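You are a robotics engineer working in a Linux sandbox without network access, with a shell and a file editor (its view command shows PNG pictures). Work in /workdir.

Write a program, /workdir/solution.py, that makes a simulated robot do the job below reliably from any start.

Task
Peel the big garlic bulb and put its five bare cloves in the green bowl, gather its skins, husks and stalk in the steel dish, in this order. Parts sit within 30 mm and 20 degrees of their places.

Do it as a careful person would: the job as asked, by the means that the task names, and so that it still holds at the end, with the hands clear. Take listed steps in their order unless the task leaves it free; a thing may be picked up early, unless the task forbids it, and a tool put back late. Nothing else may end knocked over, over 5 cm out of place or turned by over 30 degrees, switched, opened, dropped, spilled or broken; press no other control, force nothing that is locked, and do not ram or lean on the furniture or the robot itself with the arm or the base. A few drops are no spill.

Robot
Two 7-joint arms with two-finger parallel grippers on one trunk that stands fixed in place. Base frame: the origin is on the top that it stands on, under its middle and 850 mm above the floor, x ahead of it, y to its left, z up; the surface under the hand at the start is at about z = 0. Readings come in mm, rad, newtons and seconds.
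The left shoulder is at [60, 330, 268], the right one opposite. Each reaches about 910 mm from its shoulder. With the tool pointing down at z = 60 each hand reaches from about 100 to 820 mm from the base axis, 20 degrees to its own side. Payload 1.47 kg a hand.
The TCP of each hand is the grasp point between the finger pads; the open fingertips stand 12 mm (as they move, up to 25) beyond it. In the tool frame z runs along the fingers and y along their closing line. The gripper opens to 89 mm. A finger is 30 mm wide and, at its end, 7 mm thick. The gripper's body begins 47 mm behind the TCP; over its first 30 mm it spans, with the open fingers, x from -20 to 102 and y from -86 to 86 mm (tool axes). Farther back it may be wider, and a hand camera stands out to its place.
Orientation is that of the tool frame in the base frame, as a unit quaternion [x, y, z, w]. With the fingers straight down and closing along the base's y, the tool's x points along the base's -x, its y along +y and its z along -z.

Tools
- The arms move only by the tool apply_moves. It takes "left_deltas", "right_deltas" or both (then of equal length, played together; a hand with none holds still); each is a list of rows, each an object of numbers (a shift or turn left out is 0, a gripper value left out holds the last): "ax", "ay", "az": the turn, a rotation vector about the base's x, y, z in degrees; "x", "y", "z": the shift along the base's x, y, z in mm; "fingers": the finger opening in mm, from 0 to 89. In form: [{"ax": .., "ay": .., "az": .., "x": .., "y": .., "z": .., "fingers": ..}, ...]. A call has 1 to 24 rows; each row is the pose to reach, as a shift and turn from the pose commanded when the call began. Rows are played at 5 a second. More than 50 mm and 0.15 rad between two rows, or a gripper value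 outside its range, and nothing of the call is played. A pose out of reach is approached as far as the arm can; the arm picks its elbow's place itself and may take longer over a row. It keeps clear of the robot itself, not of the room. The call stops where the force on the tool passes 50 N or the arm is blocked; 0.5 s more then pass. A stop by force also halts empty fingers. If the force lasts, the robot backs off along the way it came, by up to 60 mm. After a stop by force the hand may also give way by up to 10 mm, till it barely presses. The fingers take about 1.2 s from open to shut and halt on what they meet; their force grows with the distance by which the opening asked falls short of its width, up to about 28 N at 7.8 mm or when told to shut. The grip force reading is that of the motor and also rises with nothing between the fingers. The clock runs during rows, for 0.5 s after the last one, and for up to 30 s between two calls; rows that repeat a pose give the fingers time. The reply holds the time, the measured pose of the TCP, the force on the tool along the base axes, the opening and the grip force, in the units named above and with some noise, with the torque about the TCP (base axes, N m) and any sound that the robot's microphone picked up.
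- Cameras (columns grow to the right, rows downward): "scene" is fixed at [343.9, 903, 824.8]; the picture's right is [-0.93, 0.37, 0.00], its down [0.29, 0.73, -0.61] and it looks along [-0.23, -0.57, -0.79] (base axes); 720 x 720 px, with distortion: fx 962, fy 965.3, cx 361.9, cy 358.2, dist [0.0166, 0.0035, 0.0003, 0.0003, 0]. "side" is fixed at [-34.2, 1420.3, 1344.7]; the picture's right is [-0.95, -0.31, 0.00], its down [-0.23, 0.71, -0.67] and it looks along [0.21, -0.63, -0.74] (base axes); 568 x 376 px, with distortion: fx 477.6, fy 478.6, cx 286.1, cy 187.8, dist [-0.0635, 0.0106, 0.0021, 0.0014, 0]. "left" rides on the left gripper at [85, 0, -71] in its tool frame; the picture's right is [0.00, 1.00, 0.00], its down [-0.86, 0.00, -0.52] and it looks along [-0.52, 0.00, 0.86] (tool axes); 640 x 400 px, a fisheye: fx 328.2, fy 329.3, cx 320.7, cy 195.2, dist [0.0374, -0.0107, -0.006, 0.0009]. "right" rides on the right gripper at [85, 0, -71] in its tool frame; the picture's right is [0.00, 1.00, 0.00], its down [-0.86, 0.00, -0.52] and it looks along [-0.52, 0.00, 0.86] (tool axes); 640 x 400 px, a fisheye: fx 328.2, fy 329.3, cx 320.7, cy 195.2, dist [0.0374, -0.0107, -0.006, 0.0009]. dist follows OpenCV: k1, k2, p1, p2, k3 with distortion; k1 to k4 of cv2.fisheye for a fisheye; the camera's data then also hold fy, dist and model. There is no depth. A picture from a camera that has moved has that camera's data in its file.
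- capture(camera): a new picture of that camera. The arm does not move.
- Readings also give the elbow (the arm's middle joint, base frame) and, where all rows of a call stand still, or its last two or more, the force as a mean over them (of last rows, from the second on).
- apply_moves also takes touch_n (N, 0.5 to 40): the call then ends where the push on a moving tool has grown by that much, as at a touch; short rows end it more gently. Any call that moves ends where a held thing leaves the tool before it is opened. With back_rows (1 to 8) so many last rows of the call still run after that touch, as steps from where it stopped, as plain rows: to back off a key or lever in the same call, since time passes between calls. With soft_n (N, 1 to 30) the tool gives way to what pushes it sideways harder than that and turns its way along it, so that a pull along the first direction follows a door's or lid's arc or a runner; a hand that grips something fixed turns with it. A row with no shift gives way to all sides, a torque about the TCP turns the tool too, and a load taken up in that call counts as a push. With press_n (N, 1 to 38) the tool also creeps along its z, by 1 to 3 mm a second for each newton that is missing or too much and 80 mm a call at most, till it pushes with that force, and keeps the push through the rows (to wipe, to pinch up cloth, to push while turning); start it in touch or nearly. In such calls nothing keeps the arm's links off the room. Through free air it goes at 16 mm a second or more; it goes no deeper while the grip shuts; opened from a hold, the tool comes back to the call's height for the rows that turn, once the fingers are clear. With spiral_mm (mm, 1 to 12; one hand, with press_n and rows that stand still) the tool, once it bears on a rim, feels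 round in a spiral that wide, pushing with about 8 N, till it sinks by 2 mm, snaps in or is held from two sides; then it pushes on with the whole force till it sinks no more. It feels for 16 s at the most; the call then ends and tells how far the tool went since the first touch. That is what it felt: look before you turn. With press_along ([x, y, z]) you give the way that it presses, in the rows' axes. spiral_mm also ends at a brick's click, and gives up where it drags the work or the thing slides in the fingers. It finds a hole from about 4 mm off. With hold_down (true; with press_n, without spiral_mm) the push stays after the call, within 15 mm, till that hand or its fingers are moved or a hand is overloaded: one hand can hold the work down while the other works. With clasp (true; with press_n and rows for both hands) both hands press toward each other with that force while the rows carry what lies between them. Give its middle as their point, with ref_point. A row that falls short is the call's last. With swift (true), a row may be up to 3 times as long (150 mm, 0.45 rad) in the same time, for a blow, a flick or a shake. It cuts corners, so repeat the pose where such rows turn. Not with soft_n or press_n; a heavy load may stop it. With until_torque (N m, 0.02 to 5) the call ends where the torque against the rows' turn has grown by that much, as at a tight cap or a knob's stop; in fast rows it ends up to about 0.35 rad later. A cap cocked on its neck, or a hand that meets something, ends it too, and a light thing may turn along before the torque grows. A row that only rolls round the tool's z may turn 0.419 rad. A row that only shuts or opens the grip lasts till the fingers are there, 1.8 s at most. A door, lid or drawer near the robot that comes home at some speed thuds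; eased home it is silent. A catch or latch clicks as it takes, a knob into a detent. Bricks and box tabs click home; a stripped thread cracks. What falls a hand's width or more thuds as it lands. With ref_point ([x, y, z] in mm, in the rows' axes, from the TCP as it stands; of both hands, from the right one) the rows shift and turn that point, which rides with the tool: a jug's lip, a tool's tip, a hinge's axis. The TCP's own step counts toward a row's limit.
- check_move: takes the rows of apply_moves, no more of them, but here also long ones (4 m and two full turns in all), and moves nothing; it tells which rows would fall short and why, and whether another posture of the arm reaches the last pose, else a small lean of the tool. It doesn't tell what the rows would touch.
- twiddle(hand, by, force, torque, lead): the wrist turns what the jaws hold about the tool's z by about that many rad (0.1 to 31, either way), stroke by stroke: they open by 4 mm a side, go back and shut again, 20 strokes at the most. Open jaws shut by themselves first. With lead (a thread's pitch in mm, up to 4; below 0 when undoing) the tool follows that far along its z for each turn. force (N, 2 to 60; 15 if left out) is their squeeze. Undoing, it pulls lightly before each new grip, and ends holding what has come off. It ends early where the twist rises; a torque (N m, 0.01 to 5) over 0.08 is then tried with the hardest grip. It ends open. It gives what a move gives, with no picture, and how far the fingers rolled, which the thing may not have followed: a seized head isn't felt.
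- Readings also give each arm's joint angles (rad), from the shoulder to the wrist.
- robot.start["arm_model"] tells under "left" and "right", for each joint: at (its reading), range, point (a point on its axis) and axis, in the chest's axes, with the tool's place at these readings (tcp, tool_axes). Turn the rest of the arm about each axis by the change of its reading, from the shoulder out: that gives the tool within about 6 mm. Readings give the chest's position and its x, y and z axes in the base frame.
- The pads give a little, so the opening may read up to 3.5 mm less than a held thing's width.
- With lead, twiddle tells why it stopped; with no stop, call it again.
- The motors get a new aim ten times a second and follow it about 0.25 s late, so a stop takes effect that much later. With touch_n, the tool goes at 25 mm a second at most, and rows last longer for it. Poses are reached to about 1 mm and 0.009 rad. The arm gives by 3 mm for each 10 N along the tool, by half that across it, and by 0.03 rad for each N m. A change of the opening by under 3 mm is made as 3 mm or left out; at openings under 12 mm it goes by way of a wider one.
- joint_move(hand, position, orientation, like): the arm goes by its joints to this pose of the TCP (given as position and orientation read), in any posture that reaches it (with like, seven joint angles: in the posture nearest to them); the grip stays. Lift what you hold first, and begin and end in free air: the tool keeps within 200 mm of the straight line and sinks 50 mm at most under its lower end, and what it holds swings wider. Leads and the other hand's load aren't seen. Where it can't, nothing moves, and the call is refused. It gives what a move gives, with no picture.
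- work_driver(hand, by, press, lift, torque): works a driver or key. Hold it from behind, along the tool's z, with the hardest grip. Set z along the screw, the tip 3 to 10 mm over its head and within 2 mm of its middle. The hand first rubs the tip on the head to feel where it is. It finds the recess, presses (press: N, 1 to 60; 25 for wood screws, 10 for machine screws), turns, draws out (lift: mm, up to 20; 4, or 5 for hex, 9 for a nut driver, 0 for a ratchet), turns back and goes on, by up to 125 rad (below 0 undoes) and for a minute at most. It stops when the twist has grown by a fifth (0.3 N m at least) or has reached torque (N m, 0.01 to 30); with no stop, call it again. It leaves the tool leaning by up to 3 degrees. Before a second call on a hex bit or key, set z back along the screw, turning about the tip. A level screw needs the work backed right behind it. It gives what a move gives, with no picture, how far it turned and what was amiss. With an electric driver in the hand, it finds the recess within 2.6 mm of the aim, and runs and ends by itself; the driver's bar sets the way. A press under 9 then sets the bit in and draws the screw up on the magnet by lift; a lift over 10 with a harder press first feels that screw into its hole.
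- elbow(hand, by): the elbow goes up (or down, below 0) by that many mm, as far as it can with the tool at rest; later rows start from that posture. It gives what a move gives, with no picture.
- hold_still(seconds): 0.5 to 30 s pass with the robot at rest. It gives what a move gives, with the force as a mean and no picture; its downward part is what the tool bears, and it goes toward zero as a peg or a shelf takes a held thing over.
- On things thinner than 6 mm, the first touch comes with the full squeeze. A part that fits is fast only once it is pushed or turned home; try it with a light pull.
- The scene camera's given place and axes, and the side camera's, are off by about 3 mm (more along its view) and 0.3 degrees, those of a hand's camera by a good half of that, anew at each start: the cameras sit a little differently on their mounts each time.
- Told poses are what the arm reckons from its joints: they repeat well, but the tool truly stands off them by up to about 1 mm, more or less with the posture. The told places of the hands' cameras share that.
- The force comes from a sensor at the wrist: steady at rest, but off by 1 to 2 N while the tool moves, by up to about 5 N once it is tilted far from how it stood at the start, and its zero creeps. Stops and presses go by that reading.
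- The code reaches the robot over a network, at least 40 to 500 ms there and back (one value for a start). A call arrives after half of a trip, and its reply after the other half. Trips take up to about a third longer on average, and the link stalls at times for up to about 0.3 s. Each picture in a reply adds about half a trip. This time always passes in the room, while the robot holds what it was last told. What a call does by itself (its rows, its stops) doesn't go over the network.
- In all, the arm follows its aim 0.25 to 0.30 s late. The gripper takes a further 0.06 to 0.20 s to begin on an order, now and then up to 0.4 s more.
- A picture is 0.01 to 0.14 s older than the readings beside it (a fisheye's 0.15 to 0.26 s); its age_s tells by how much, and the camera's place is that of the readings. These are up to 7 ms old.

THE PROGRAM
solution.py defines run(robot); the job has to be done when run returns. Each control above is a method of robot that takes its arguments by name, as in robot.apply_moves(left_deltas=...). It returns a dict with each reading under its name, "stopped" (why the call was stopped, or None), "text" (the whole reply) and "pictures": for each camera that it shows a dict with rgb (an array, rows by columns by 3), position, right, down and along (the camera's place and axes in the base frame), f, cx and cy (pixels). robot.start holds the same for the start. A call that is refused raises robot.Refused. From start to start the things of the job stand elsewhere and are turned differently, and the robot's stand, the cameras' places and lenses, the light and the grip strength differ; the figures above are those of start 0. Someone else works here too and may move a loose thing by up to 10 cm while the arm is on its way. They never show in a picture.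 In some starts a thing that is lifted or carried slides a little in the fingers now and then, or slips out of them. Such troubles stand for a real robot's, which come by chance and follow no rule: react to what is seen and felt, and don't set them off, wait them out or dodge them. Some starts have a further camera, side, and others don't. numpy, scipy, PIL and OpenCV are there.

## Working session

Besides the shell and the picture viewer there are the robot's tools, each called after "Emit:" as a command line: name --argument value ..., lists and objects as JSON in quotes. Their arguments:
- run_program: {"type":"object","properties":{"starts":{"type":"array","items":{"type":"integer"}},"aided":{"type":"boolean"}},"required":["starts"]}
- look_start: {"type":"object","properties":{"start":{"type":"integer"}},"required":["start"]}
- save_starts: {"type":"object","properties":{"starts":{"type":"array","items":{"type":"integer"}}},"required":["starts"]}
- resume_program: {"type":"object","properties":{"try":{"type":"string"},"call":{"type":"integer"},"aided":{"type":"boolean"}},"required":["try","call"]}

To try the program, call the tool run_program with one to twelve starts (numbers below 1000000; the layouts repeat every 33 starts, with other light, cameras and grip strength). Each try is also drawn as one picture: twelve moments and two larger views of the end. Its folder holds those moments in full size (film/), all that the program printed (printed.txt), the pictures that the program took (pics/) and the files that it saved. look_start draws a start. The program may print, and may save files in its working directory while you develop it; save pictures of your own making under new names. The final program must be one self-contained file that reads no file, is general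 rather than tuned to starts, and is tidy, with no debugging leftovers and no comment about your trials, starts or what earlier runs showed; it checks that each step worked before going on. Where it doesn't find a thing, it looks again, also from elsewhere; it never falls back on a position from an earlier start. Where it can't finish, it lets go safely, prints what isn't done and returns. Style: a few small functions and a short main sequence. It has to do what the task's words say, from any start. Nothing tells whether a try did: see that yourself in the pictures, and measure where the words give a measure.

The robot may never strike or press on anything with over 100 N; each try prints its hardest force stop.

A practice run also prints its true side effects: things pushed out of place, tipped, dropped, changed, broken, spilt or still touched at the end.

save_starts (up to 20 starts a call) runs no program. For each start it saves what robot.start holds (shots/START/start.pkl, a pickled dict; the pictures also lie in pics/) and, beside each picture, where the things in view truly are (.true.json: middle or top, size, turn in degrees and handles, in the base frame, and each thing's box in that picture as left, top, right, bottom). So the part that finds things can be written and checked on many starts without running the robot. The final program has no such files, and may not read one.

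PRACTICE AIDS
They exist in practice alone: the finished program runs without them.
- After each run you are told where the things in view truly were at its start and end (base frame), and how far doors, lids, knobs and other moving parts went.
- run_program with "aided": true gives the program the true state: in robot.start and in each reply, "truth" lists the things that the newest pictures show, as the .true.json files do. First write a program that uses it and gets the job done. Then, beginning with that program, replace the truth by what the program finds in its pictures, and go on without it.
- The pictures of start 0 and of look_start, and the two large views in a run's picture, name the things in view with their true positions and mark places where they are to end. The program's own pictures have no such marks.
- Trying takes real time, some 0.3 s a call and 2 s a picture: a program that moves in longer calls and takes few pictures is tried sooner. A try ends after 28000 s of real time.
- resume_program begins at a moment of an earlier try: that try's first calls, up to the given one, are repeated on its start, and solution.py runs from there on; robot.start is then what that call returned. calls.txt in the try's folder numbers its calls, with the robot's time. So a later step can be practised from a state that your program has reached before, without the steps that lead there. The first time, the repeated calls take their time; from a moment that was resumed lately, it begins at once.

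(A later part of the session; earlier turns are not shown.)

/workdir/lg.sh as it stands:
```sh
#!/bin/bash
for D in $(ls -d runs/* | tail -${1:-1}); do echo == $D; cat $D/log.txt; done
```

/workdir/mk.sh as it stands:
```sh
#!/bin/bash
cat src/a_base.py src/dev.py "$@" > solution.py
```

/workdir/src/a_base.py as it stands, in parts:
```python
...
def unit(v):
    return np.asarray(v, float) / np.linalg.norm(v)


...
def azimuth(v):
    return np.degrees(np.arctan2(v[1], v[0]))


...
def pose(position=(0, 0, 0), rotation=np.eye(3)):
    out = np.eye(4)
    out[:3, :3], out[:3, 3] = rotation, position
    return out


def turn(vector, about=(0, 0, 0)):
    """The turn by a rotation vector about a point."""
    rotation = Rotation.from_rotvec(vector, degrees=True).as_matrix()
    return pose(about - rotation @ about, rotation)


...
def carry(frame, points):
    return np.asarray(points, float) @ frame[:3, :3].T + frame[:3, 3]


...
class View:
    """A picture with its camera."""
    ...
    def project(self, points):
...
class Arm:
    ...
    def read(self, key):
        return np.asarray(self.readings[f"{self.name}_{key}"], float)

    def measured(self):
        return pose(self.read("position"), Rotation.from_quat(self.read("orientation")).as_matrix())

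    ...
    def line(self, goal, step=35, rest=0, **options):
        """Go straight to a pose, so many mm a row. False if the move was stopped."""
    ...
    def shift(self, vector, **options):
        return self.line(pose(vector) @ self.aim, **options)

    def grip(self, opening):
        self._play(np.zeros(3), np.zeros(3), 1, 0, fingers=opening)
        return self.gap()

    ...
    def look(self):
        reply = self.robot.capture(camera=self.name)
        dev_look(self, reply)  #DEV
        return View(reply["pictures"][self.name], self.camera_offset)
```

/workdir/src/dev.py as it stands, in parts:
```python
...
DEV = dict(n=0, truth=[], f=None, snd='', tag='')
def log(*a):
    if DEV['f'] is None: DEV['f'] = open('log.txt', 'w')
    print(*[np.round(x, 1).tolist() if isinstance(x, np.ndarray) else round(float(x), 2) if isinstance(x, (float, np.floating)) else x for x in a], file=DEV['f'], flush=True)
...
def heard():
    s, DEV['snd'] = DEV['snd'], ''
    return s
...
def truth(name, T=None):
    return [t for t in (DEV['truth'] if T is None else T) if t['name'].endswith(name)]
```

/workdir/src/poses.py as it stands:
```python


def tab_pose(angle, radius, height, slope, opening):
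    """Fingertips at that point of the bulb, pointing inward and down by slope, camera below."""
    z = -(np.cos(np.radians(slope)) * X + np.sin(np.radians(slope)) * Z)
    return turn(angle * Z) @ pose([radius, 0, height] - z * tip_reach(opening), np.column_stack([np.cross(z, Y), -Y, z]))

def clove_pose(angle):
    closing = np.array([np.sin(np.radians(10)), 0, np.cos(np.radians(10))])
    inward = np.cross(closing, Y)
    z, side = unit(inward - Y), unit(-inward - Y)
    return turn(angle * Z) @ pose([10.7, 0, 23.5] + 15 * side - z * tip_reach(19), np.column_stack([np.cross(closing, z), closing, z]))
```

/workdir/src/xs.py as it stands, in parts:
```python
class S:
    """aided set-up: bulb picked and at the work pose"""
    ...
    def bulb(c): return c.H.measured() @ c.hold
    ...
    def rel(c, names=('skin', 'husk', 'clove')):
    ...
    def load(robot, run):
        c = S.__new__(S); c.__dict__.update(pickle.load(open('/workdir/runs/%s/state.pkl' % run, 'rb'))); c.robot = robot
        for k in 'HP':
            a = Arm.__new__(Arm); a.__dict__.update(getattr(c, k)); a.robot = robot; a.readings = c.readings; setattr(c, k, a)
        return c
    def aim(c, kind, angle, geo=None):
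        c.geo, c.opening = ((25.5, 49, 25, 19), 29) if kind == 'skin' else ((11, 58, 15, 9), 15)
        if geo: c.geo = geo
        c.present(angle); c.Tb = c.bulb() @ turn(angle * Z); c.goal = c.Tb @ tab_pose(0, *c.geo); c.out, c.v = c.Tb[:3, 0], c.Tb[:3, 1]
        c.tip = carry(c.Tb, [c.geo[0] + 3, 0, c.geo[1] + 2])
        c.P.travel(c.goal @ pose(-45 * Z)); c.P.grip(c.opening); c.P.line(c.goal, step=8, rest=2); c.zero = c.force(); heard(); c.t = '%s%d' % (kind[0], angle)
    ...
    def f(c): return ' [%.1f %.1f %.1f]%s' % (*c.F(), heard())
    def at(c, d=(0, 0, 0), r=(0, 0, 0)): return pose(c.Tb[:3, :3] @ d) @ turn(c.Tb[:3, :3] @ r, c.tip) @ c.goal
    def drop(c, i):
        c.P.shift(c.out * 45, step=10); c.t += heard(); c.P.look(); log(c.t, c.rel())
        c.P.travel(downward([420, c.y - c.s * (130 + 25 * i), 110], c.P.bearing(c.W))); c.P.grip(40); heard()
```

```bash
cd /workdir; ./lg.sh 2 | cut -c1-300
```

```text
== runs/069_start24
holder right 0
0 0  | g18.7 [-0.0 0.1 -0.0] o | g18.7 [-0.0 0.1 -0.0] o | g18.7 [0.0 0.0 0.0] o
0 v+  | g18.5 [0.0 -0.7 0.2]<pop> o | g18.7 [-0.0 -0.3 0.0]<snap> o<pop> | g18.7 [-0.0 0.2 0.0] o
0 v-  | g18.5 [-0.1 0.0 -0.0] o | g18.5 [-0.1 0.1 -0.0] o | g18.5 [-0.1 0.0 -0.1] o
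0 V+  | g18.7 [-0.2 -0.7 0.2] o | g18.7 [-0.3 -0.2 -0.1] o<snap> | g18.5 [0.1 -0.7 0.3]<pop> o
0 V-  | g18.7 [-0.0 1.4 0.7]<snap> o | g18.5 [0.0 0.1 0.1]<pop> o | g18.7 [0.1 -0.1 0.2] o
0 u+  | g18.5 [-0.1 0.2 0.2] o | g18.5 [-0.1 0.3 0.3] o | g18.5 [-0.1 0.3 0.3] o
0 u-  | g18.7 [0.0 0.1 0.0] o | g18.7 [0.1 0.1 0.1] o | g18.5 [-0.1 0.0 0.2] o
0 n+  | g18.7 [-0.3 -0.2 0.6]<snap> o | g18.7 [-0.0 -0.3 0.3] o | g18.7 [-0.0 0.3 0.0]<pop> o
0 n-  | g18.5 [0.2 0.4 0.3] o | g18.5 [0.2 0.4 0.2] o | g18.5 [0.2 0.3 0.3] o
0 wide  | g18.7 [-0.1 0.3 0.2] o | g18.5 [-0.1 0.4 0.1] o | g18.5 [-0.1 0.3 0.1] o
s0 g [-2.3 -0.0 1.1]<snap> o<pop> g [-2.7 -0.8 1.6]<snap> o g<pop> [-2.4 0.2 1.2]<snap> o<pop> g [-2.5 -0.9 1.3]<snap> o<pop> g [0.0 0.2 0.0]  s:175,H h:149,19,225,309,85 c:
180 0  | g18.5 [-0.0 -0.2 0.1]<pop> o | g18.5 [-0.0 -0.4 -0.0] o | g18.5 [-0.2 -0.1 -0.1] o
180 v+  | g18.7 [-0.1 -0.1 -0.1] o | g18.7 [-0.1 -0.0 0.1] o | g18.7 [-0.1 -0.1 0.1] o
180 v-  | g18.7 [-0.2 -0.2 0.0] o | g18.7 [-0.2 -0.1 0.0] o | g18.7 [-0.2 -0.1 0.0] o
180 V+  | g18.7 [-0.2 0.0 0.1] o | g18.7 [-0.2 0.1 0.0] o | g18.7 [-0.2 0.0 -0.0] o
180 V-  | g18.7 [-0.2 -0.2 -0.0] o | g18.7 [-0.2 -0.1 -0.1] o | g18.7 [-0.3 -0.1 -0.1] o
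180 u+  | g18.5 [-0.1 -0.0 -0.0] o | g18.5 [-0.1 -0.0 -0.0] o | g18.5 [-0.1 -0.1 -0.0] o
180 u-  | g18.7 [-0.5 -0.7 0.6]<snap> o | g18.7 [-0.3 -1.0 0.0] o | g18.7 [0.0 -1.3 0.2] o
180 n+  | g18.7 [0.1 -1.2 0.2] o | g18.7 [-0.1 -0.8 0.1] o | g18.7 [-0.0 -0.9 -0.0] o
180 n-  | g18.7 [-0.0 -0.6 0.2]<pop> o | g18.7 [-0.2 -0.1 0.2] o | g18.7 [-0.1 -0.1 0.1] o
180 wide  | g18.7 [-0.1 0.1 -0.1] o | g18.7 [-0.2 0.1 -0.1] o | g18.7 [-0.0 0.1 0.0] o
s180 g [-0.3 0.0 0.0]  s:H h:151,17,223,303,85 c:
== runs/069_start9
holder left 0
0 0  | g18.9 [0.0 -0.0 -0.2]<pop> o | g18.9 [-0.1 0.2 -0.1]<snap> o<pop> | g18.9 [0.1 0.3 0.3]<snap> o
0 v+  | g18.9 [0.0 -0.9 0.1] o | g18.9 [-0.2 -0.6 0.0] o | g18.9 [0.0 -0.1 -0.0] o
0 v-  | g18.9 [-0.0 0.5 0.0]<pop> o | g18.9 [-0.1 -0.1 -0.1] o | g18.9 [-0.1 -0.1 -0.1] o
0 V+  | g18.9 [-0.3 -0.4 0.7]<snap> o | g18.9 [-0.2 -0.4 0.1]<pop> o | g18.9 [-0.0 0.1 0.1] o
0 V-  | g18.9 [0.1 -0.3 -0.1] o | g18.9 [-0.2 -0.1 -0.1] o | g19.1 [-0.1 -0.2 0.0] o
0 u+  | g18.9 [-0.2 -0.1 -0.2] o | g18.5 [-0.2 -0.2 -0.3] o | g18.5 [-0.2 -0.0 -0.0] o
0 u-  | g18.9 [-0.8 0.2 0.7]<snap> o | g18.9 [-0.1 0.0 -0.3]<pop> o | g18.9 [-0.0 -0.3 0.0] o<snap>
0 n+  | g18.9 [-0.1 0.4 -0.1]<pop> o<snap> | g18.9 [0.1 0.3 -0.3]<pop> o | g18.9 [-0.0 -0.1 -0.3] o
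0 n-  | g18.9 [0.1 0.2 -0.3] o | g18.9 [-0.2 0.0 -0.2] o | g18.9 [-0.0 0.1 -0.2] o
0 wide  | g18.9 [-0.2 -0.2 -0.2] o | g18.9 [-0.1 -0.1 -0.2] o | g18.9 [-0.2 0.0 -0.3] o
s0 g [-0.2 0.0 -0.4]  s:177,H h:153,21,227,309,86 c:
180 0  | g18.9 [-0.1 0.1 -0.1]<pop> o<snap> | g18.9 [-0.3 -0.0 -0.0]<pop> o<snap> | g18.9 [-0.3 -0.0 -0.1] o
180 v+  | g18.9 [-0.2 -0.9 -0.2]<pop> o<snap> | g18.9 [-0.3 -0.3 -0.1] o | g18.9 [-0.2 -0.1 -0.2] o
180 v-  | g18.9 [-0.0 0.4 -0.3]<pop> o | g18.9 [-0.1 0.4 0.1]<snap> o<pop> | g18.9 [-0.0 0.4 0.0]<snap> o
180 V+  | g18.9 [-0.3 -0.6 -0.1]<pop> o<snap> | g18.9 [-0.3 -0.9 -0.3]<pop> o | g18.9 [-0.4 0.1 -0.2] o
180 V-  | g18.9 [-0.1 1.3 0.1]<pop, snap> o<snap> | g18.9 [-0.4 0.3 0.0]<pop> o | g18.9 [-0.4 -0.1 0.0] o
180 u+  | g18.5 [-0.3 0.3 0.0] o | g18.5 [-0.4 0.2 0.0] o | g18.5 [-0.4 0.3 -0.1] o
180 u-  | g18.9 [-0.5 0.2 0.6]<snap> o<pop> | g18.9 [-0.4 0.1 -0.1] o | g18.9 [-0.5 -0.2 0.6]<snap> o
180 n+  | g19.1 [-0.4 0.2 -0.1] o | g19.1 [-0.7 0.1 -0.2] o | g19.1 [-0.7 0.3 -0.1] o
180 n-  | g18.9 [-0.5 0.7 -0.1] o | g18.9 [-0.4 0.4 -0.0] o | g18.9 [-0.5 0.4 -0.1] o
180 wide  | g18.9 [-0.6 0.1 -0.1] o | g18.9 [-0.6 0.0 -0.1] o | g18.9 [-0.4 0.2 -0.2] o
s180 g [-0.3 0.1 0.0]<pop>  s:H h:153,18,225,304,84 c:
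```

```bash
cd /workdir; cat >> src/xs.py <<'E'
    def precise(c, N=6):
        """mean places of the pieces about the stalk, in the bulb's frame"""
        rng = np.random.default_rng(1); acc = {}; home = c.H.aim; back = c.P.aim; c.P.line(c.goal @ pose(-45 * Z), step=10)
        for k in range(N):
            c.H.line(pose(rng.uniform(-3, 3, 3)) @ home); c.P.look(); R = c.bulb()[:3, :3]
            st = np.array(truth('stalk')[0]['centre'])
            for kind in ('skin', 'husk', 'clove'):
                for t in truth(kind):
                    d = R.T @ (t['centre'] - st) + Z * 52
                    if np.hypot(*d[:2]) < 35 and 10 < d[2] < 55:
                        a = int(round((azimuth(d) - 18) / 72) % 5 * 72 + 18) if kind != 'skin' else int(round(azimuth(d) / 180) % 2 * 180)
                        acc.setdefault((kind[0], a), []).append(carry(turn(-a * Z), d))
        c.H.line(home, rest=1); c.P.line(back, step=8, rest=2)
        log('      ', ' '.join('%s%d(%.1f %.1f %.1f)' % (*k, *np.mean(v, 0)) for k, v in sorted(acc.items()) if len(v) > N / 2), heard())
E
cat > src/x3.py <<'E'
def run(robot):
    c = S.load(robot, '069_start9'); H, P = c.H, c.P
    c.aim('husk', 162); c.precise(8)
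    log('g', P.grip(0), c.f())
    for dn in (1.1, 2.2, 3):
        P.line(c.at((0, 0, dn)), rest=2); log('up', dn, c.f())
    P.grip(15); log('open', c.f()); P.line(c.goal); c.precise(8)
    log('g', P.grip(0), c.f()); P.line(c.at((2.4, 0, 0)), rest=2); log('out', c.f())
    for dn in (0, -2, -4, -6, -8, -10):
        P.line(c.at((0, 0, dn)), rest=2); log('down', dn, c.f())
    P.line(c.at((0, 0, -1)), rest=2); log('back', c.f()); P.grip(15); log('open', c.f()); P.line(c.goal); c.precise(8)
E
./mk.sh src/poses.py src/xs.py src/x3.py; tail -1 runs/069_start9/calls.txt;  tail -1 runs/069_start24/calls.txt
```

```text
174 266.5 s apply_moves
186 265.9 s apply_moves
```

Emit:
resume_program --try "069_start9" --call 174 --aided true

```text
start 9: the program ran to its end; ended at 346 s after 78 calls; force stops 0; side effects: big garlic is still touched; picture: runs/070_start9/film.png
truly, at the start (base frame, mm): bowl middle [217.0, -211.0, 34.0], turned -115.0 degrees; steel dish middle [254.0, 211.0, 30.0], turned 60.0 degrees; purple garlic husk middle [239.0, -25.0, 38.0], turned -78.0 degrees; purple garlic husk middle [245.0, -8.0, 38.0], turned -78.0 degrees; purple garlic husk middle [233.0, 6.0, 38.0], turned -78.0 degrees; purple garlic husk middle [212.0, -2.0, 38.0], turned -78.0 degrees; purple garlic husk middle [217.0, -27.0, 38.0], turned -78.0 degrees; big garlic skin middle [232.0, -27.0, 32.0], turned -78.0 degrees; big garlic skin middle [226.0, 4.0, 32.0], turned -78.0 degrees; big garlic stalk middle [229.0, -11.0, 52.0], turned -78.0 degrees; little garlic board middle [229.0, -11.0, 4.0], turned -78.0 degrees
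truly, at the end (base frame, mm): bowl middle [217.0, -211.0, 34.0], turned -115.0 degrees; big garlic clove middle [336.0, -2.0, 114.0], turned 104.0 degrees; big garlic clove middle [367.0, -7.0, 117.0], turned 104.0 degrees; steel dish middle [254.0, 211.0, 30.0], turned 60.0 degrees; purple garlic husk middle [340.0, 18.0, 116.0], turned 104.0 degrees; purple garlic husk middle [335.0, 3.0, 124.0], turned 104.0 degrees; purple garlic husk middle [347.0, -9.0, 131.0], turned 105.0 degrees; purple garlic husk middle [432.0, -22.0, 3.0], turned 50.0 degrees; purple garlic husk middle [363.0, 19.0, 115.0], turned 103.0 degrees; big garlic skin middle [464.0, -93.0, 14.0], turned 56.0 degrees; big garlic skin middle [452.0, -118.0, 18.0], turned -121.0 degrees; big garlic stalk middle [351.0, 13.0, 135.0], turned 104.0 degrees; little garlic board middle [229.0, -11.0, 4.0], turned -78.0 degrees
```

```bash
cd /workdir; ./lg.sh 1 | cut -c1-300
```

```text
== runs/070_start9
       c90(15.2 -1.4 25.9) c234(17.7 -2.7 26.1) h18(17.4 0.7 37.9) h90(16.4 -1.4 37.7) h162(16.8 -3.0 37.6) h306(19.5 0.3 37.1) 
g 8.8  [0.0 -0.0 -0.2]
up 1.1  [0.7 1.2 -1.5]
up 2.2  [0.7 0.3 -1.3]<pop>
up 3  [0.6 0.3 -3.1]
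open  [-0.1 -0.0 -0.2]
       c90(15.2 -1.4 26.2) c234(17.9 -2.9 26.0) h18(17.3 0.4 37.8) h90(16.4 -1.4 37.7) h162(17.1 -3.1 39.6) h306(19.4 -0.2 37.3) 
g 8.8  [-0.2 0.2 0.1]
out  [-2.4 0.6 -0.0]
down 0  [0.3 0.2 -0.2]
down -2  [0.0 0.5 1.9]
down -4  [0.2 -0.1 4.3]
down -6  [0.3 -0.3 5.4]
down -8  [-0.1 -0.5 6.4]<snap>
down -10  [-0.6 -0.7 7.9]
back  [0.4 1.2 -0.9]
open  [-0.3 -0.2 -0.2]
       c90(14.9 -1.9 26.1) c234(17.8 -2.9 25.9) h18(17.6 -0.1 37.8) h90(16.2 -1.8 37.7) h162(16.7 -3.6 37.7) h306(19.7 -0.4 37.2) 
```

```bash
cd /workdir; cat > dev/vw.py <<'E'
import sys,pickle,glob,numpy as np,cv2
exec(open('/workdir/src/a_base.py').read())
def loadv(f):
    d=pickle.load(open(f,'rb')); d['view']=View(d['pic']); r=d['read']
    for h in('left','right'): d[h]=pose(r[h+'_position'],Rotation.from_quat(r[h+'_orientation']).as_matrix())
    return d
def zoom(v,p,half=40,px=400):
    z=unit(p-v.origin); x=unit(np.cross(v.axes[1],z)); y=np.cross(z,x); g=np.linspace(-half,half,px)
    P=p+g[None,:,None]*x+g[:,None,None]*y
    return cv2.remap(v.rgb,v.project(P).astype(np.float32),None,cv2.INTER_CUBIC)
def sheet(ims,cols,name='out/m.png'):
    ims=list(ims)
    while len(ims)%cols: ims.append(np.zeros_like(ims[0]))
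    cv2.imwrite('/workdir/'+name,np.vstack([np.hstack(ims[i:i+cols]) for i in range(0,len(ims),cols)])[...,::-1])
E
python3 - <<'E'
exec(open('/workdir/dev/vw.py').read())
fs=sorted(glob.glob('/workdir/runs/070_start9/v/*.pkl')); ims=[]
for i in (0,8,16):
    d=loadv(fs[i]); p=carry(d['left'],[0,0,70]); ims.append(zoom(d['view'],p,38,420))
sheet(ims,3)
E
```

```text
(no output)
```

View /workdir/out/m.png

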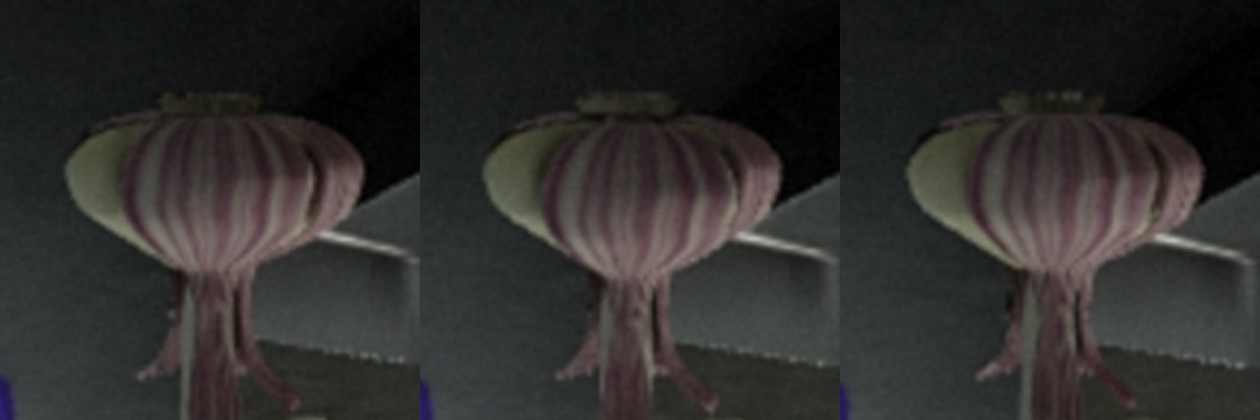

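```bash
cd /workdir; python3 - <<'E'
s=open('src/xs.py').read()
s=s.replace("c.H.line(pose(rng.uniform(-3, 3, 3)) @ home); c.P.look()","c.H.line(pose(rng.uniform(-3, 3, 3)) @ home @ turn(Z * (-40 + 80 * k / (N - 1)))); c.P.look()")
s=s.replace("if len(v) > N / 2","if len(v) > 1").replace("'%s%d(%.1f %.1f %.1f)' % (*k, *np.mean(v, 0))","'%s%d(%.1f %.1f %.1f)%d' % (*k, *np.mean(v, 0), len(v))")
open('src/xs.py','w').write(s)
E
cat > src/x3.py <<'E'
def run(robot):
    c = S.load(robot, '069_start9'); H, P = c.H, c.P
    c.aim('husk', 162); c.precise(8)
    log('g', P.grip(0), c.f())
    for dn in (1.1, 2.2, 3):
        P.line(c.at((0, 0, dn)), rest=2); log('up', dn, c.f())
    P.grip(15); log('open', c.f()); P.line(c.goal); c.precise(8)
    log('g', P.grip(0), c.f())
    for dn in (2, 4, 6, 8, 10, 12):
        P.line(c.at((0, 0, dn)), rest=2); log('up', dn, c.f(), c.Tb[:3, :3].T @ (P.measured()[:3, 3] - c.goal[:3, 3]))
    P.look(); log(c.rel())
E
./mk.sh src/poses.py src/xs.py src/x3.py
```

```text
(no output)
```

Emit:
resume_program --try "069_start9" --call 174 --aided true

```text
start 9: the program ran to its end; ended at 332 s after 56 calls; force stops 0; side effects: big garlic is still touched; big husk is still touched; picture: runs/071_start9/film.png
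truly, at the start (base frame, mm): bowl middle [217.0, -211.0, 34.0], turned -115.0 degrees; steel dish middle [254.0, 211.0, 30.0], turned 60.0 degrees; purple garlic husk middle [239.0, -25.0, 38.0], turned -78.0 degrees; purple garlic husk middle [245.0, -8.0, 38.0], turned -78.0 degrees; purple garlic husk middle [233.0, 6.0, 38.0], turned -78.0 degrees; purple garlic husk middle [212.0, -2.0, 38.0], turned -78.0 degrees; purple garlic husk middle [217.0, -27.0, 38.0], turned -78.0 degrees; big garlic skin middle [232.0, -27.0, 32.0], turned -78.0 degrees; big garlic skin middle [226.0, 4.0, 32.0], turned -78.0 degrees; big garlic stalk middle [229.0, -11.0, 52.0], turned -78.0 degrees; little garlic board middle [229.0, -11.0, 4.0], turned -78.0 degrees
truly, at the end (base frame, mm): bowl middle [217.0, -211.0, 34.0], turned -115.0 degrees; big garlic clove middle [336.0, -2.0, 117.0], turned 105.0 degrees; big garlic clove middle [367.0, -7.0, 119.0], turned 105.0 degrees; big garlic clove middle [362.0, 13.0, 108.0], turned 105.0 degrees; steel dish middle [254.0, 211.0, 30.0], turned 60.0 degrees; purple garlic husk middle [341.0, 18.0, 118.0], turned 105.0 degrees; purple garlic husk middle [335.0, 3.0, 127.0], turned 105.0 degrees; purple garlic husk middle [347.0, -4.0, 141.0], turned 107.0 degrees; purple garlic husk middle [368.0, -2.0, 130.0], turned 104.0 degrees; purple garlic husk middle [363.0, 20.0, 117.0], turned 104.0 degrees; big garlic skin middle [464.0, -93.0, 14.0], turned 56.0 degrees; big garlic skin middle [452.0, -118.0, 18.0], turned -121.0 degrees; big garlic stalk middle [351.0, 13.0, 138.0], turned 105.0 degrees; little garlic board middle [229.0, -11.0, 4.0], turned -78.0 degrees
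```

```bash
cd /workdir; ./lg.sh 1 | cut -c1-300
```

```text
== runs/071_start9
       c90(15.1 -1.1 26.5)8 c162(15.9 -2.9 25.9)2 c234(18.3 -3.0 26.8)3 c306(18.1 0.2 26.2)8 h18(17.3 0.7 38.1)8 h90(16.3 -1.3 38.0)8 h162(17.0 -3.1 37.8)8 h234(19.0 -3.0 37.6)8 h306(19.5 0.1 37.6)8 
g 8.8  [-1.0 0.0 -0.3]
up 1.1  [-0.6 0.8 -1.1]
up 2.2  [-0.1 -0.2 -1.2]<pop>
up 3  [-0.6 0.3 -1.8]
open  [-1.0 -0.1 -0.6]
       c90(15.4 -1.5 26.1)8 c162(15.4 -2.9 26.1)3 c234(17.7 -3.3 26.2)4 c306(18.2 0.4 26.0)8 h18(17.5 0.4 38.1)8 h90(16.7 -1.6 37.7)8 h162(17.2 -3.3 39.6)8 h234(18.5 -3.3 37.4)8 h306(19.4 -0.0 37.4)8 
g 8.8  [-1.0 0.6 -0.2]
up 2  [-0.8 0.7 -2.8] [-0.2, -0.1, 1.3]
up 4  [-0.2 0.9 -4.6] [-0.2, 0.1, 2.3]
up 6  [-0.2 1.2 -6.1] [0.2, 0.4, 3.3]
up 8  [-0.5 -0.9 -3.6]<pop> [-0.3, -0.1, 7.6]
up 10  [-0.6 -1.2 -4.7] [0.0, -0.0, 8.4]
up 12  [-0.6 -0.5 -6.4] [0.7, 0.4, 8.9]
 s: h:16,224,306,83,H c:226,306,81
```

```bash
cd /workdir; for d in 045 046 047 048 049; do echo == $d; cat runs/${d}_start9/log.txt | sed -E 's/ +/ /g; s/\| w [^|]*//; s/\| M.*//' | cut -c1-150; done
```

```text
== 045
 ~ 118.8 pop
(0, 0, 2) d 0.1 0.5 0.9 | F 0.9 0.1 -0.8 
(0, 0, 1.2) d 0.2 0.6 0.9 | F 1.0 -0.1 -0.5 
(0, -1, 1) d 0.2 0.2 1.0 | F 0.4 1.1 -0.6 
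(0, -2, 1) d 0.2 0.0 1.0 | F 0.2 1.6 -0.3 
(0.5, -3, 1) d 0.5 -0.6 1.0 | F -0.1 2.6 -0.8 
 ~ 123.8 pop
(1.5, -4, 0.8) d 0.9 -4.1 0.3 | F -0.2 -0.1 0.1 
(3, -4, 0.5) d 2.5 -3.3 -0.2 | F -0.3 0.1 -0.1 
(5, -4, 0) d 5.2 -2.9 -0.6 | F -0.3 0.1 0.1 
(8, -4, 0) d 7.7 -3.9 -0.9 | F -0.3 0.0 0.2 
(20, -4, 0) d 19.6 -3.3 -0.7 | F -0.3 -0.2 0.0 
 cl 33,-4,24 t29 y180 | cl 6,15,26 t30 y180 | cl -15,-12,26 t30 y180 | hu 34,-4,37 t30 y-180 | hu 6,16,38 t30 y180 | hu -16,13,38 t30 y180 | hu -16,-1
== 046
 ~ 118.8 pop
(0, 0, 2) d 0.1 0.4 1.0 | F 0.6 0.1 -1.5 
(0, 0, 1.2) d 0.3 0.6 1.0 | F 0.5 0.2 -1.0 
 cl 14,0,26 t30 y-180 | cl 5,15,27 t30 y180 | cl -15,-12,26 t30 y180 | hu 16,0,39 t30 y-180 | hu 6,16,38 t30 y-180 | hu -16,13,39 t30 y180 | hu -16,-1
open d 0.2 0.6 1.0 | F -0.1 -0.1 0.1 
 cl 14,0,26 t30 y180 | cl 6,15,26 t30 y180 | cl -15,-12,26 t30 y180 | hu 16,0,39 t30 y-180 | hu 6,16,38 t30 y-180 | hu -16,13,38 t30 y180 | hu -16,-13
 cl 14,0,26 t30 y180 | cl 6,15,26 t30 y180 | cl -15,-12,26 t30 y180 | hu 16,0,39 t30 y-180 | hu 6,16,38 t30 y-180 | hu -16,13,38 t30 y180 | hu -16,-13
index 180 l t 127.3 p [360.5, 39.0, 112.9] e [0.5, 0.2, 0.7] F [-0.1, 0.1, -0.2] M [0.01, -0.01, 0.0] gap 10.1 gf 28.0 [1.208, -0.113, -0.536, 2.616, 
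 cl 1,-14,27 t30 y90 | cl 12,15,27 t30 y90 | cl -12,15,27 t30 y90 | hu -0,-16,40 t30 y91 | hu 16,-6,38 t30 y90 | hu 13,16,38 t30 y90 | hu -13,16,38 t3
index 270 l t 132.6 p [360.5, 38.8, 112.4] e [0.5, 0.0, 0.2] F [0.0, -0.1, 0.0] M [0.06, -0.01, 0.0] gap 10.1 gf 27.8 [1.374, -0.129, -0.696, 2.623, 0
 cl -14,1,26 t30 y0 | cl 15,13,26 t30 y0 | hu -16,1,39 t30 y0 | hu -6,-15,38 t30 y0 | hu 16,-12,38 t30 y0 | hu 16,14,38 t30 y0 | st 1,1,52 t30 y0
== 047
 ~ 118.8 pop
(0, 0, 2) d 0.1 0.4 1.0 | F 0.6 0.1 -1.5 
(0, 0, 0) d 0.3 0.4 0.9 | F 1.0 -0.2 0.2 
(0, 0, -1.5) d 0.4 0.6 0.6 | F 0.4 -0.6 2.9 
(0, 0, -3) d 0.1 1.2 0.3 | F 0.3 -0.9 4.9 
(0, 0, -4.5) d -0.0 1.3 0.1 | F 0.2 -0.8 5.8 
(0, 0, -6) d -0.4 1.6 -0.1 | F -0.1 -1.2 7.5 
(1.5, 0, -6) d -0.1 1.2 -0.0 | F -0.9 -0.9 7.4 
(3, 0, -6) d 0.6 1.3 -0.2 | F -2.2 -0.9 7.4 
(4.5, 0, -6) d 1.2 1.1 -0.1 | F -3.0 -0.2 6.9 
(6, 0, -6) d 1.6 1.1 -0.0 | F -4.2 -0.5 7.1 
(7.5, 0, -6) d 2.4 1.1 -0.1 | F -4.8 -0.2 7.0 
(9, 0, -6) d 2.9 1.0 0.0 | F -5.2 -0.1 6.6 
(11, 0, -6) d 4.0 1.2 -0.3 | F -6.1 -0.2 6.7 
(13, 0, -6) d 13.4 0.2 -6.9 | F -0.1 -0.6 -0.0 
(16, 0, -6) d 16.4 1.2 -6.2 | F -0.1 -0.2 0.1 
(20, 0, -6) d 19.9 1.3 -5.8 | F -0.3 -0.3 0.1 
 cl 13,1,26 t28 y-180 | cl -16,-11,27 t28 y-180 | hu 32,0,33 t22 y179 | hu 5,16,38 t28 y-180 | hu -17,13,38 t28 y-180 | hu -17,-12,38 t28 y-180 | st -
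== 048
 ~ 118.8 pop
(0, 0, 2) d 0.1 0.5 0.9 | F 0.9 0.1 -0.8 
(0, 0, -1.2) d 0.6 1.0 0.7 | F 0.8 -0.8 2.5 
(1.2, 0, -1.2) d 0.8 1.2 0.7 | F -0.2 -0.8 2.9 
(2.4, 0, -1.2) d 0.9 0.9 0.6 | F -1.4 -0.6 3.2 
(3.6, 0, -1.2) d 1.3 1.0 0.7 | F -1.9 -0.3 3.7 
(4.8, 0, -1.2) d 1.7 0.8 0.7 | F -3.1 0.0 3.6 
(6, 0, -1.2) d 2.0 0.9 0.9 | F -3.9 0.1 3.1 
 ~ 125.7 pop
(7.5, 0, -1.2) d 7.8 0.6 -1.9 | F -0.2 -0.3 -0.1 
(9, 0, -1.2) d 9.1 0.8 -1.4 | F 0.0 -0.3 0.1 
(11, 0, -1.2) d 10.8 0.8 -1.4 | F -0.1 -0.3 0.2 
(13, 0, -1.2) d 12.5 0.7 -1.2 | F -0.1 -0.3 -0.0 
(20, 0, -1.2) d 20.1 0.4 -1.2 | F -0.1 -0.4 0.1 
 cl 32,0,24 t27 y180 | cl 5,15,27 t30 y180 | cl -15,-11,26 t30 y180 | hu 35,0,37 t29 y-180 | hu 6,16,38 t30 y-180 | hu -16,13,38 t30 y-180 | hu -16,-1
== 049
 ~ 118.8 pop
(0, 0, 2) d 0.1 0.4 1.0 | F 0.6 0.1 -1.5 
(-1.2, 0, 1) d 0.1 0.6 0.9 | F 1.6 -0.7 -0.3 
(-2.4, 0, 1) d -1.0 0.9 0.8 | F 2.1 -0.4 -0.1 
(-3.6, 0, 1) d -2.3 0.7 0.5 | F 2.3 -0.2 -0.1 
(-4.8, 0, 1) d -3.3 0.8 0.4 | F 2.7 -0.3 -0.2 
(-4.8, 0, -0.5) d -3.1 1.1 0.2 | F 2.2 -0.4 1.4 
(-3, 0, -0.5) d -2.9 0.7 0.4 | F 0.8 0.3 1.6 
(-1.5, 0, -0.5) d -2.1 0.5 -0.1 | F -1.2 0.0 2.8 
(0, 0, -0.5) d -1.0 1.0 -0.3 | F -1.9 -0.4 2.6 
(1.5, 0, -0.5) d -0.4 1.0 -0.3 | F -2.5 -0.0 2.4 
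(3, 0, -0.5) d 0.2 0.9 -0.2 | F -3.3 0.3 1.9 
 ~ 129.5 pop
(4.5, 0, -0.5) d 5.8 1.0 -1.5 | F -0.1 -0.2 0.1 
(6, 0, -0.5) d 6.9 0.9 -0.6 | F -0.4 -0.1 0.2 
(9, 0, -0.5) d 9.3 1.2 -1.0 | F -0.4 -0.0 0.0 
(20, 0, -0.5) d 20.4 0.5 -1.4 | F -0.2 -0.1 -0.0 
 cl 31,0,24 t25 y180 | cl 2,15,26 t26 y180 | cl -18,-11,27 t26 y180 | hu 34,0,37 t26 y180 | hu 3,16,38 t26 y180 | hu -18,13,39 t26 y180 | hu -18,-13,3
```

```bash
cd /workdir; cat > src/x4.py <<'E'
def ramp(c, d):
    P = c.P; want = 0
    for k in range(16):
        F = c.F(); want = min(want + 1.3, 12)
        step = np.array([(max(want - 1.5, 0) + F[0]) / 0.9, 0, -(want * 1.0 - F[2]) / 1.1]); d += np.clip(step, -2.5, 2.5)
        P.line(c.at(d), rest=1); s = DEV['snd']; c.t += ' (%.0f,%.0f)' % (d[0], d[2]) + c.f().replace(' [', '[')
        if d[0] > 3 and c.F()[0] > -0.8: return True
        if 'snap' in s and k > 1: return False
    return False
def run(robot):
    c = S(robot); H, P = c.H, c.P
    for i, (kind, angle) in enumerate([('skin', 0), ('skin', 180)] + [('husk', 18 + 72 * k) for k in (2, 1, 0, 4, 3)]):
        c.aim(kind, angle); g = P.grip(0); c.t += ' g%.1f' % g + c.f()
        if g < 3: log(c.t); P.line(c.goal @ pose(-45 * Z)); continue
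        if kind == 'skin':
            for k in range(6):
                P.shift(c.out * 2.2, rest=2); c.t += ' O' + c.f()
                if c.F()[0] > -1: break
                P.line(c.goal); P.grip(c.opening); P.line(c.at((0, 1.5 * (-1) ** k, 0)), rest=1); c.t += ' o' + heard(); P.grip(0); c.t += ' g' + heard()
            if c.F()[0] > -1: c.drop(i); continue
        for k in range(3):
            for dn in (1.5, 2.6, 3.7):
                P.line(c.at((0, 0, dn)), rest=1); s = DEV['snd']; c.t += ' U' + c.f()
                if s: break
            if ramp(c, np.zeros(3)): break
            P.line(c.goal, rest=1); c.t += '\n        back' + c.f()
        else:
            log(c.t, 'FAILED'); P.grip(c.opening); P.line(c.goal @ pose(-45 * Z), step=10); continue
        c.drop(i); log('      stalk tilt', truth('stalk')[0]['tilt'], carry(np.linalg.inv(c.Tb), truth('stalk')[0]['centre']))
E
./mk.sh src/poses.py src/xs.py src/x4.py
```

```text
(no output)
```

Emit:
run_program --starts '[9,24,1]' --aided true

```text
start 9: the program ran to its end; ended at 220 s after 140 calls; force stops 0; side effects: big garlic is still touched; picture: runs/072_start9/film.png
truly, at the start (base frame, mm): bowl middle [217.0, -211.0, 34.0], turned -115.0 degrees; steel dish middle [254.0, 211.0, 30.0], turned 60.0 degrees; purple garlic husk middle [239.0, -25.0, 38.0], turned -78.0 degrees; purple garlic husk middle [245.0, -8.0, 38.0], turned -78.0 degrees; purple garlic husk middle [233.0, 6.0, 38.0], turned -78.0 degrees; purple garlic husk middle [212.0, -2.0, 38.0], turned -78.0 degrees; purple garlic husk middle [217.0, -27.0, 38.0], turned -78.0 degrees; big garlic skin middle [232.0, -27.0, 32.0], turned -78.0 degrees; big garlic skin middle [226.0, 4.0,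 32.0], turned -78.0 degrees; big garlic stalk middle [229.0, -11.0, 52.0], turned -78.0 degrees; little garlic board middle [229.0, -11.0, 4.0], turned -78.0 degrees
truly, at the end (base frame, mm): bowl middle [217.0, -211.0, 34.0], turned -115.0 degrees; big garlic clove middle [435.0, -233.0, 10.0], turned -85.0 degrees; big garlic clove middle [329.0, -40.0, 10.0], turned 58.0 degrees; big garlic clove middle [461.0, -181.0, 9.0], turned -76.0 degrees; big garlic clove middle [436.0, -272.0, 11.0], turned 124.0 degrees; big garlic clove middle [281.0, -30.0, 19.0], turned 87.0 degrees; steel dish middle [254.0, 211.0, 30.0], turned 60.0 degrees; purple garlic husk middle [426.0, -240.0, 11.0], turned -79.0 degrees; purple garlic husk middle [320.0, -35.0, 6.0], turned 58.0 degrees; purple garlic husk middle [471.0, -186.0, 5.0], turned -78.0 degrees; purple garlic husk middle [442.0, -269.0, 23.0], turned 134.0 degrees; purple garlic husk middle [285.0, 18.0, 17.0], turned -57.0 degrees; big garlic skin middle [464.0, -97.0, 14.0], turned 44.0 degrees; big garlic skin middle [449.0, -125.0, 18.0], turned -133.0 degrees; big garlic stalk middle [352.0, 14.0, 134.0], turned 22.0 degrees; little garlic board middle [229.0, -11.0, 4.0], turned -78.0 degrees

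start 24: the program ran to its end; ended at 188 s after 124 calls; force stops 0; side effects: big garlic is still touched; picture: runs/072_start24/film.png
truly, at the start (base frame, mm): bowl middle [296.0, 290.0, 34.0], turned -18.0 degrees; steel dish middle [228.0, -170.0, 30.0], turned 156.0 degrees; purple garlic husk middle [224.0, 121.0, 38.0], turned 88.0 degrees; purple garlic husk middle [213.0, 106.0, 38.0], turned 88.0 degrees; purple garlic husk middle [222.0, 89.0, 38.0], turned 88.0 degrees; purple garlic husk middle [244.0, 91.0, 38.0], turned 88.0 degrees; purple garlic husk middle [245.0, 117.0, 38.0], turned 88.0 degrees; big garlic skin middle [230.0, 121.0, 32.0], turned 88.0 degrees; big garlic skin middle [229.0, 89.0, 32.0], turned 88.0 degrees; big garlic stalk middle [230.0, 105.0, 52.0], turned 88.0 degrees; little garlic board middle [230.0, 105.0, 4.0], turned 88.0 degrees
truly, at the end (base frame, mm): bowl middle [296.0, 290.0, 34.0], turned -18.0 degrees; big garlic clove middle [437.0, 192.0, 10.0], turned 167.0 degrees; big garlic clove middle [356.0, -10.0, 105.0], turned -153.0 degrees; big garlic clove middle [431.0, 158.0, 12.0], turned 118.0 degrees; big garlic clove middle [352.0, 16.0, 121.0], turned -153.0 degrees; big garlic clove middle [341.0, 11.0, 11.0], turned 94.0 degrees; steel dish middle [228.0, -170.0, 30.0], turned 156.0 degrees; purple garlic husk middle [442.0, 181.0, 5.0], turned 169.0 degrees; purple garlic husk middle [431.0, 4.0, 6.0], turned -76.0 degrees; purple garlic husk middle [432.0, 152.0, 24.0], turned 119.0 degrees; purple garlic husk middle [455.0, 234.0, 3.0], turned 30.0 degrees; purple garlic husk middle [353.0, 12.0, 12.0], turned 92.0 degrees; big garlic skin middle [452.0, 91.0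, 14.0], turned -54.0 degrees; big garlic skin middle [433.0, 116.0, 19.0], turned 86.0 degrees; big garlic stalk middle [349.0, -12.0, 134.0], turned -153.0 degrees; little garlic board middle [230.0, 105.0, 4.0], turned 88.0 degrees

start 1: the program ran to its end; ended at 236 s after 137 calls; force stops 0; side effects: big garlic is still touched; picture: runs/072_start1/film.png
truly, at the start (base frame, mm): bowl middle [272.0, -340.0, 34.0], turned -83.0 degrees; steel dish middle [206.0, 88.0, 30.0], turned -23.0 degrees; purple garlic husk middle [206.0, -183.0, 38.0], turned -101.0 degrees; purple garlic husk middle [218.0, -169.0, 38.0], turned -101.0 degrees; purple garlic husk middle [212.0, -152.0, 38.0], turned -101.0 degrees; purple garlic husk middle [190.0, -151.0, 38.0], turned -101.0 degrees; purple garlic husk middle [185.0, -176.0, 38.0], turned -101.0 degrees; big garlic skin middle [199.0, -182.0, 32.0], turned -101.0 degrees; big garlic skin middle [205.0, -151.0, 32.0], turned -101.0 degrees; big garlic stalk middle [202.0, -166.0, 52.0], turned -101.0 degrees; little garlic board middle [202.0, -166.0, 4.0], turned -101.0 degrees
truly, at the end (base frame, mm): bowl middle [272.0, -340.0, 34.0], turned -83.0 degrees; big garlic clove middle [344.0, -67.0, 105.0], turned 28.0 degrees; big garlic clove middle [428.0, -237.0, 13.0], turned -164.0 degrees; big garlic clove middle [350.0, -93.0, 121.0], turned 28.0 degrees; big garlic clove middle [370.0, -83.0, 113.0], turned 28.0 degrees; steel dish middle [206.0, 88.0, 30.0], turned -23.0 degrees; purple garlic husk middle [457.0, -266.0, 5.0], turned -75.0 degrees; purple garlic husk middle [296.0, -47.0, 9.0], turned -105.0 degrees; purple garlic husk middle [437.0, -240.0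, 19.0], turned -164.0 degrees; purple garlic husk middle [461.0, -115.0, 12.0], turned 144.0 degrees; purple garlic husk middle [372.0, -77.0, 123.0], turned 27.0 degrees; big garlic skin middle [464.0, -173.0, 14.0], turned 47.0 degrees; big garlic skin middle [433.0, -232.0, 18.0], turned -167.0 degrees; big garlic stalk middle [354.0, -64.0, 133.0], turned 28.0 degrees; little garlic board middle [202.0, -166.0, 4.0], turned -101.0 degrees
```

```bash
cd /workdir; ./lg.sh 3 | sed -E 's/\[(-?[0-9.]+) -?[0-9.]+ (-?[0-9.]+)\]/[\1 \2]/g' | cut -c1-420
```

```text
== runs/072_start1
joint_move refused left it found no way there; nothing moved
holder left -80
s0 g18.3 [0.0 0.2]<pop> O [-0.4 0.4]  s:173,H h:151,226,28,314,88 c:
s180 g18.9 [-0.2 0.1] O [-2.2 -0.2] o<pop> g O [-2.0 0.4] o<pop><snap> g O [-1.1 -0.6] o g O [-1.8 0.7] o g O [-2.0 0.4] o g O [-2.0 0.7] o<pop><snap> g<snap, pop, pop, pop, thud>  s:H h:219,26,309,H c:
h162 g0.0 [0.0 -0.0]
h90 g0.0 [-0.2 -0.2]
h18 g8.7 [0.1 0.1]<pop> U [0.3 -1.1] U [0.6 -2.7] U [0.8 -3.4] (1,-2)[-1.3 3.4] (1,-2)[-1.2 3.3] (2,-2)[-1.6 3.5] (4,-4)[-3.4 4.9] (6,-5)[-4.2 6.4] (8,-7)[-5.3 7.3]<snap>
        back [1.4 -0.9] U [0.8 -1.8]<pop> (1,-2)[-1.2 3.3] (1,-2)[-1.3 3.3] (2,-2)[-1.8 3.4] (4,-4)[-2.9 5.7] (6,-5)[-4.2 6.0] (9,-6)[0.1 0.4]  s: h:307,H c:
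      stalk tilt 27 [-0.9, 1.7, 52.4]
h306 g8.7 [0.0 -0.1] U [1.0 -1.4]<pop> (1,-2)[-1.0 3.2] (1,-2)[-1.2 3.2] (3,-3)[-2.4 4.2] (4,-4)[-3.3 4.8] (6,-5)[-4.6 6.9] (8,-6)[-5.3 7.7] (10,-7)[-6.7 8.6]<snap>
        back [0.7 -0.9] U [1.2 -2.6] U [0.8 -3.1]<pop> (1,-2)[-1.5 2.4] (0,-3)[-1.2 3.5] (2,-3)[-1.9 4.4] (4,-4)[-3.4 4.8] (6,-5)[-4.5 7.1] (8,-6)[-5.3 7.1] (10,-8)[-6.9 9.2]<snap>
        back [1.0 -1.0] U [0.8 -2.4]<pop> (1,-2)[-1.1 2.4] (1,-3)[-1.2 3.0] (2,-3)[-2.2 4.4] (4,-4)[-3.3 5.5] (6,-5)[-4.6 6.1] (8,-7)[-5.0 7.5] (10,-8)[-6.7 9.0]<snap>
        back [1.1 -1.9] FAILED
h234 g0.0 [-0.0 -0.0]
== runs/072_start24
holder right 0
s0 g18.7 [-0.1 0.1] O [-2.8 0.5] o g<pop> O [-2.3 1.3]<snap> o g<pop> O [-0.1 0.1]  s:179,H h:154,227,23,311,86 c:
s180 g18.7 [-0.1 0.2]<pop> O [-0.1 0.1]  s:H h:156,227,23,307,88 c:
h162 g8.9 [-0.8 0.1] U [0.1 -0.9]<pop> (0,-2)[-0.8 3.7] (1,-1)[-0.5 3.0] (3,-2)[-2.6 4.3] (4,-3)[-3.2 4.9] (6,-4)[-5.2 6.4] (7,-5)[-5.7 7.7] (9,-7)[-6.7 8.5] (12,-8)[-8.7 10.1]<snap>
        back [1.8 0.3] U [-0.3 -1.8]<pop> (-0,-2)[-0.1 2.5] (1,-3)[-1.3 3.5] (2,-3)[-1.5 3.9] (4,-4)[-1.7 4.3] (7,-6)[-0.2 2.8]<pop, thud>  s: h:16,229,309,H c:
      stalk tilt 28 [-0.1, 0.3, 51.6]
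h90 g0.0 [-0.1 -0.1]
h18 g8.4 [0.1 0.0]<pop> U [0.8 0.1] U [1.0 -1.7] U [1.0 -2.8] (1,-2)[-1.0 3.4] (1,-2)[-1.2 3.1] (3,-2)[-2.0 3.5] (5,-4)[-3.5 5.5] (6,-5)[-5.0 6.0] (8,-7)[-5.5 7.1] (10,-8)[-6.5 8.9]<snap>
        back [1.8 0.6] U [1.9 -1.3] U [0.8 -0.0]<pop> (1,-1)[-0.9 3.1] (1,-1)[-0.8 3.4] (3,-1)[-2.4 3.8] (4,-2)[-3.0 4.9] (7,-4)[-3.5 6.5] (9,-5)[-4.7 7.6] (12,-6)[-4.7 8.1]<pop> (14,-9)[0.9 3.0]  s: h:229,H c:231,79
      stalk tilt 31 [1.1, -0.8, 51.7]
h306 g0.0 [-0.0 -0.1]
h234 g8.9 [0.1 0.1]<pop> U [-0.1 0.5] U [0.2 -1.4] U [-0.2 -2.1] (-0,-2)[-0.4 3.7] (0,-2)[-0.9 3.5] (2,-2)[-2.3 4.1] (4,-3)[-3.5 5.4] (5,-4)[-5.1 6.2] (7,-5)[-5.7 7.2] (9,-7)[0.6 1.1]  s: h:H c:
      stalk tilt 30 [1.0, 1.1, 51.1]
== runs/072_start9
holder left 0
s0 g18.9 [0.1 0.3]<pop> O [0.0 0.1]  s:178,H h:154,227,25,312,87 c:
s180 g18.5 [0.3 0.4]<pop> O [0.3 0.2]  s:H h:155,22,227,310,88 c:
h162 g8.8 [-0.3 -0.1]<pop> U [-0.3 -0.2] U [0.8 -2.0] U [0.8 -2.7] (1,-2)[-0.9 3.7] (1,-1)[-1.2 3.1] (2,-2)[-2.4 4.1] (4,-3)[-3.7 5.6] (5,-4)[-4.7 5.9] (7,-6)[-5.3 7.1] (10,-8)[-6.6 8.3]<snap>
        back [1.2 -0.3] U [1.2 -1.3] U [-0.3 -0.5]<pop> (-0,-2)[-0.7 3.0] (0,-1)[-0.4 3.2] (2,-2)[-2.1 3.5] (4,-3)[-2.7 5.5] (7,-4)[-3.0 5.4] (9,-7)[-4.5 7.4] (12,-8)[-5.6 8.2] (14,-10)[-6.1 9.1]<pop, thud> (17,-12)[-7.0 9.7] (19,-15)[-0.5 -0.4]  s: h:11,233,312,H c:239
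      stalk tilt 24 [-2.9, -0.1, 51.8]
h90 g0.0 [0.1 0.1]
h18 g8.4 [-0.5 0.1]<pop> U [-0.1 -1.7]<snap> (-0,-2)[-0.9 3.2] (0,-2)[-0.8 3.6] (2,-2)[-2.3 3.3] (4,-4)[-3.9 5.0] (5,-5)[-5.4 6.2] (6,-7)[-6.6 8.2] (7,-8)[-7.5 8.8] (8,-9)[-9.2 11.0] (9,-10)[-10.0 11.1]<pop> (10,-10)[-11.0 11.9] (9,-11)[-10.0 12.7] (10,-10)[-11.0 12.0] (9,-10)[-10.2 11.6] (10,-10)[-10.1 12.1] (10,-10)[-10.2 12.0] (10,-10)[-10.3 12.1]
        back [0.9 -0.3] U [-0.6 -0.1]<pop> (-1,-1)[-0.4 2.5] (0,-1)[-1.1 3.5] (1,-2)[-1.7 3.2] (4,-3)[-3.4 5.8] (5,-4)[-4.1 6.3] (8,-6)[-5.7 7.1] (10,-7)[-4.9 7.4]<pop> (13,-10)[0.3 4.4]  s: h:230,H c:235,H
      stalk tilt 34 [2.7, -2.2, 51.8]
h306 g0.0 [-0.2 0.1]
h234 g8.8 [-0.1 -0.0]<pop> U [0.5 -0.3] U [0.1 -1.3] U [0.4 -2.6] (0,-2)[-0.7 3.7] (1,-2)[-1.0 3.5] (3,-2)[-2.4 3.8] (4,-3)[-3.1 4.9] (6,-5)[-4.3 5.8] (8,-6)[-5.7 8.0] (10,-7)[-5.9 8.4]<snap>
        back [-0.4 1.3]<pop> U [1.2 0.2] U [1.0 0.4] U [0.2 0.2] (0,-1)[-0.2 3.2] (1,-0)[-1.0 3.3] (3,-1)[-1.8 3.9] (5,-2)[-3.0 5.0] (7,-3)[-3.2 6.0] (10,-5)[-3.9 7.8] (12,-6)[-4.2 8.3] (15,-8)[-5.1 8.9] (17,-11)[1.5 3.9]  s: h:H c:
      stalk tilt 28 [-1.4, 1.8, 51.6]
```

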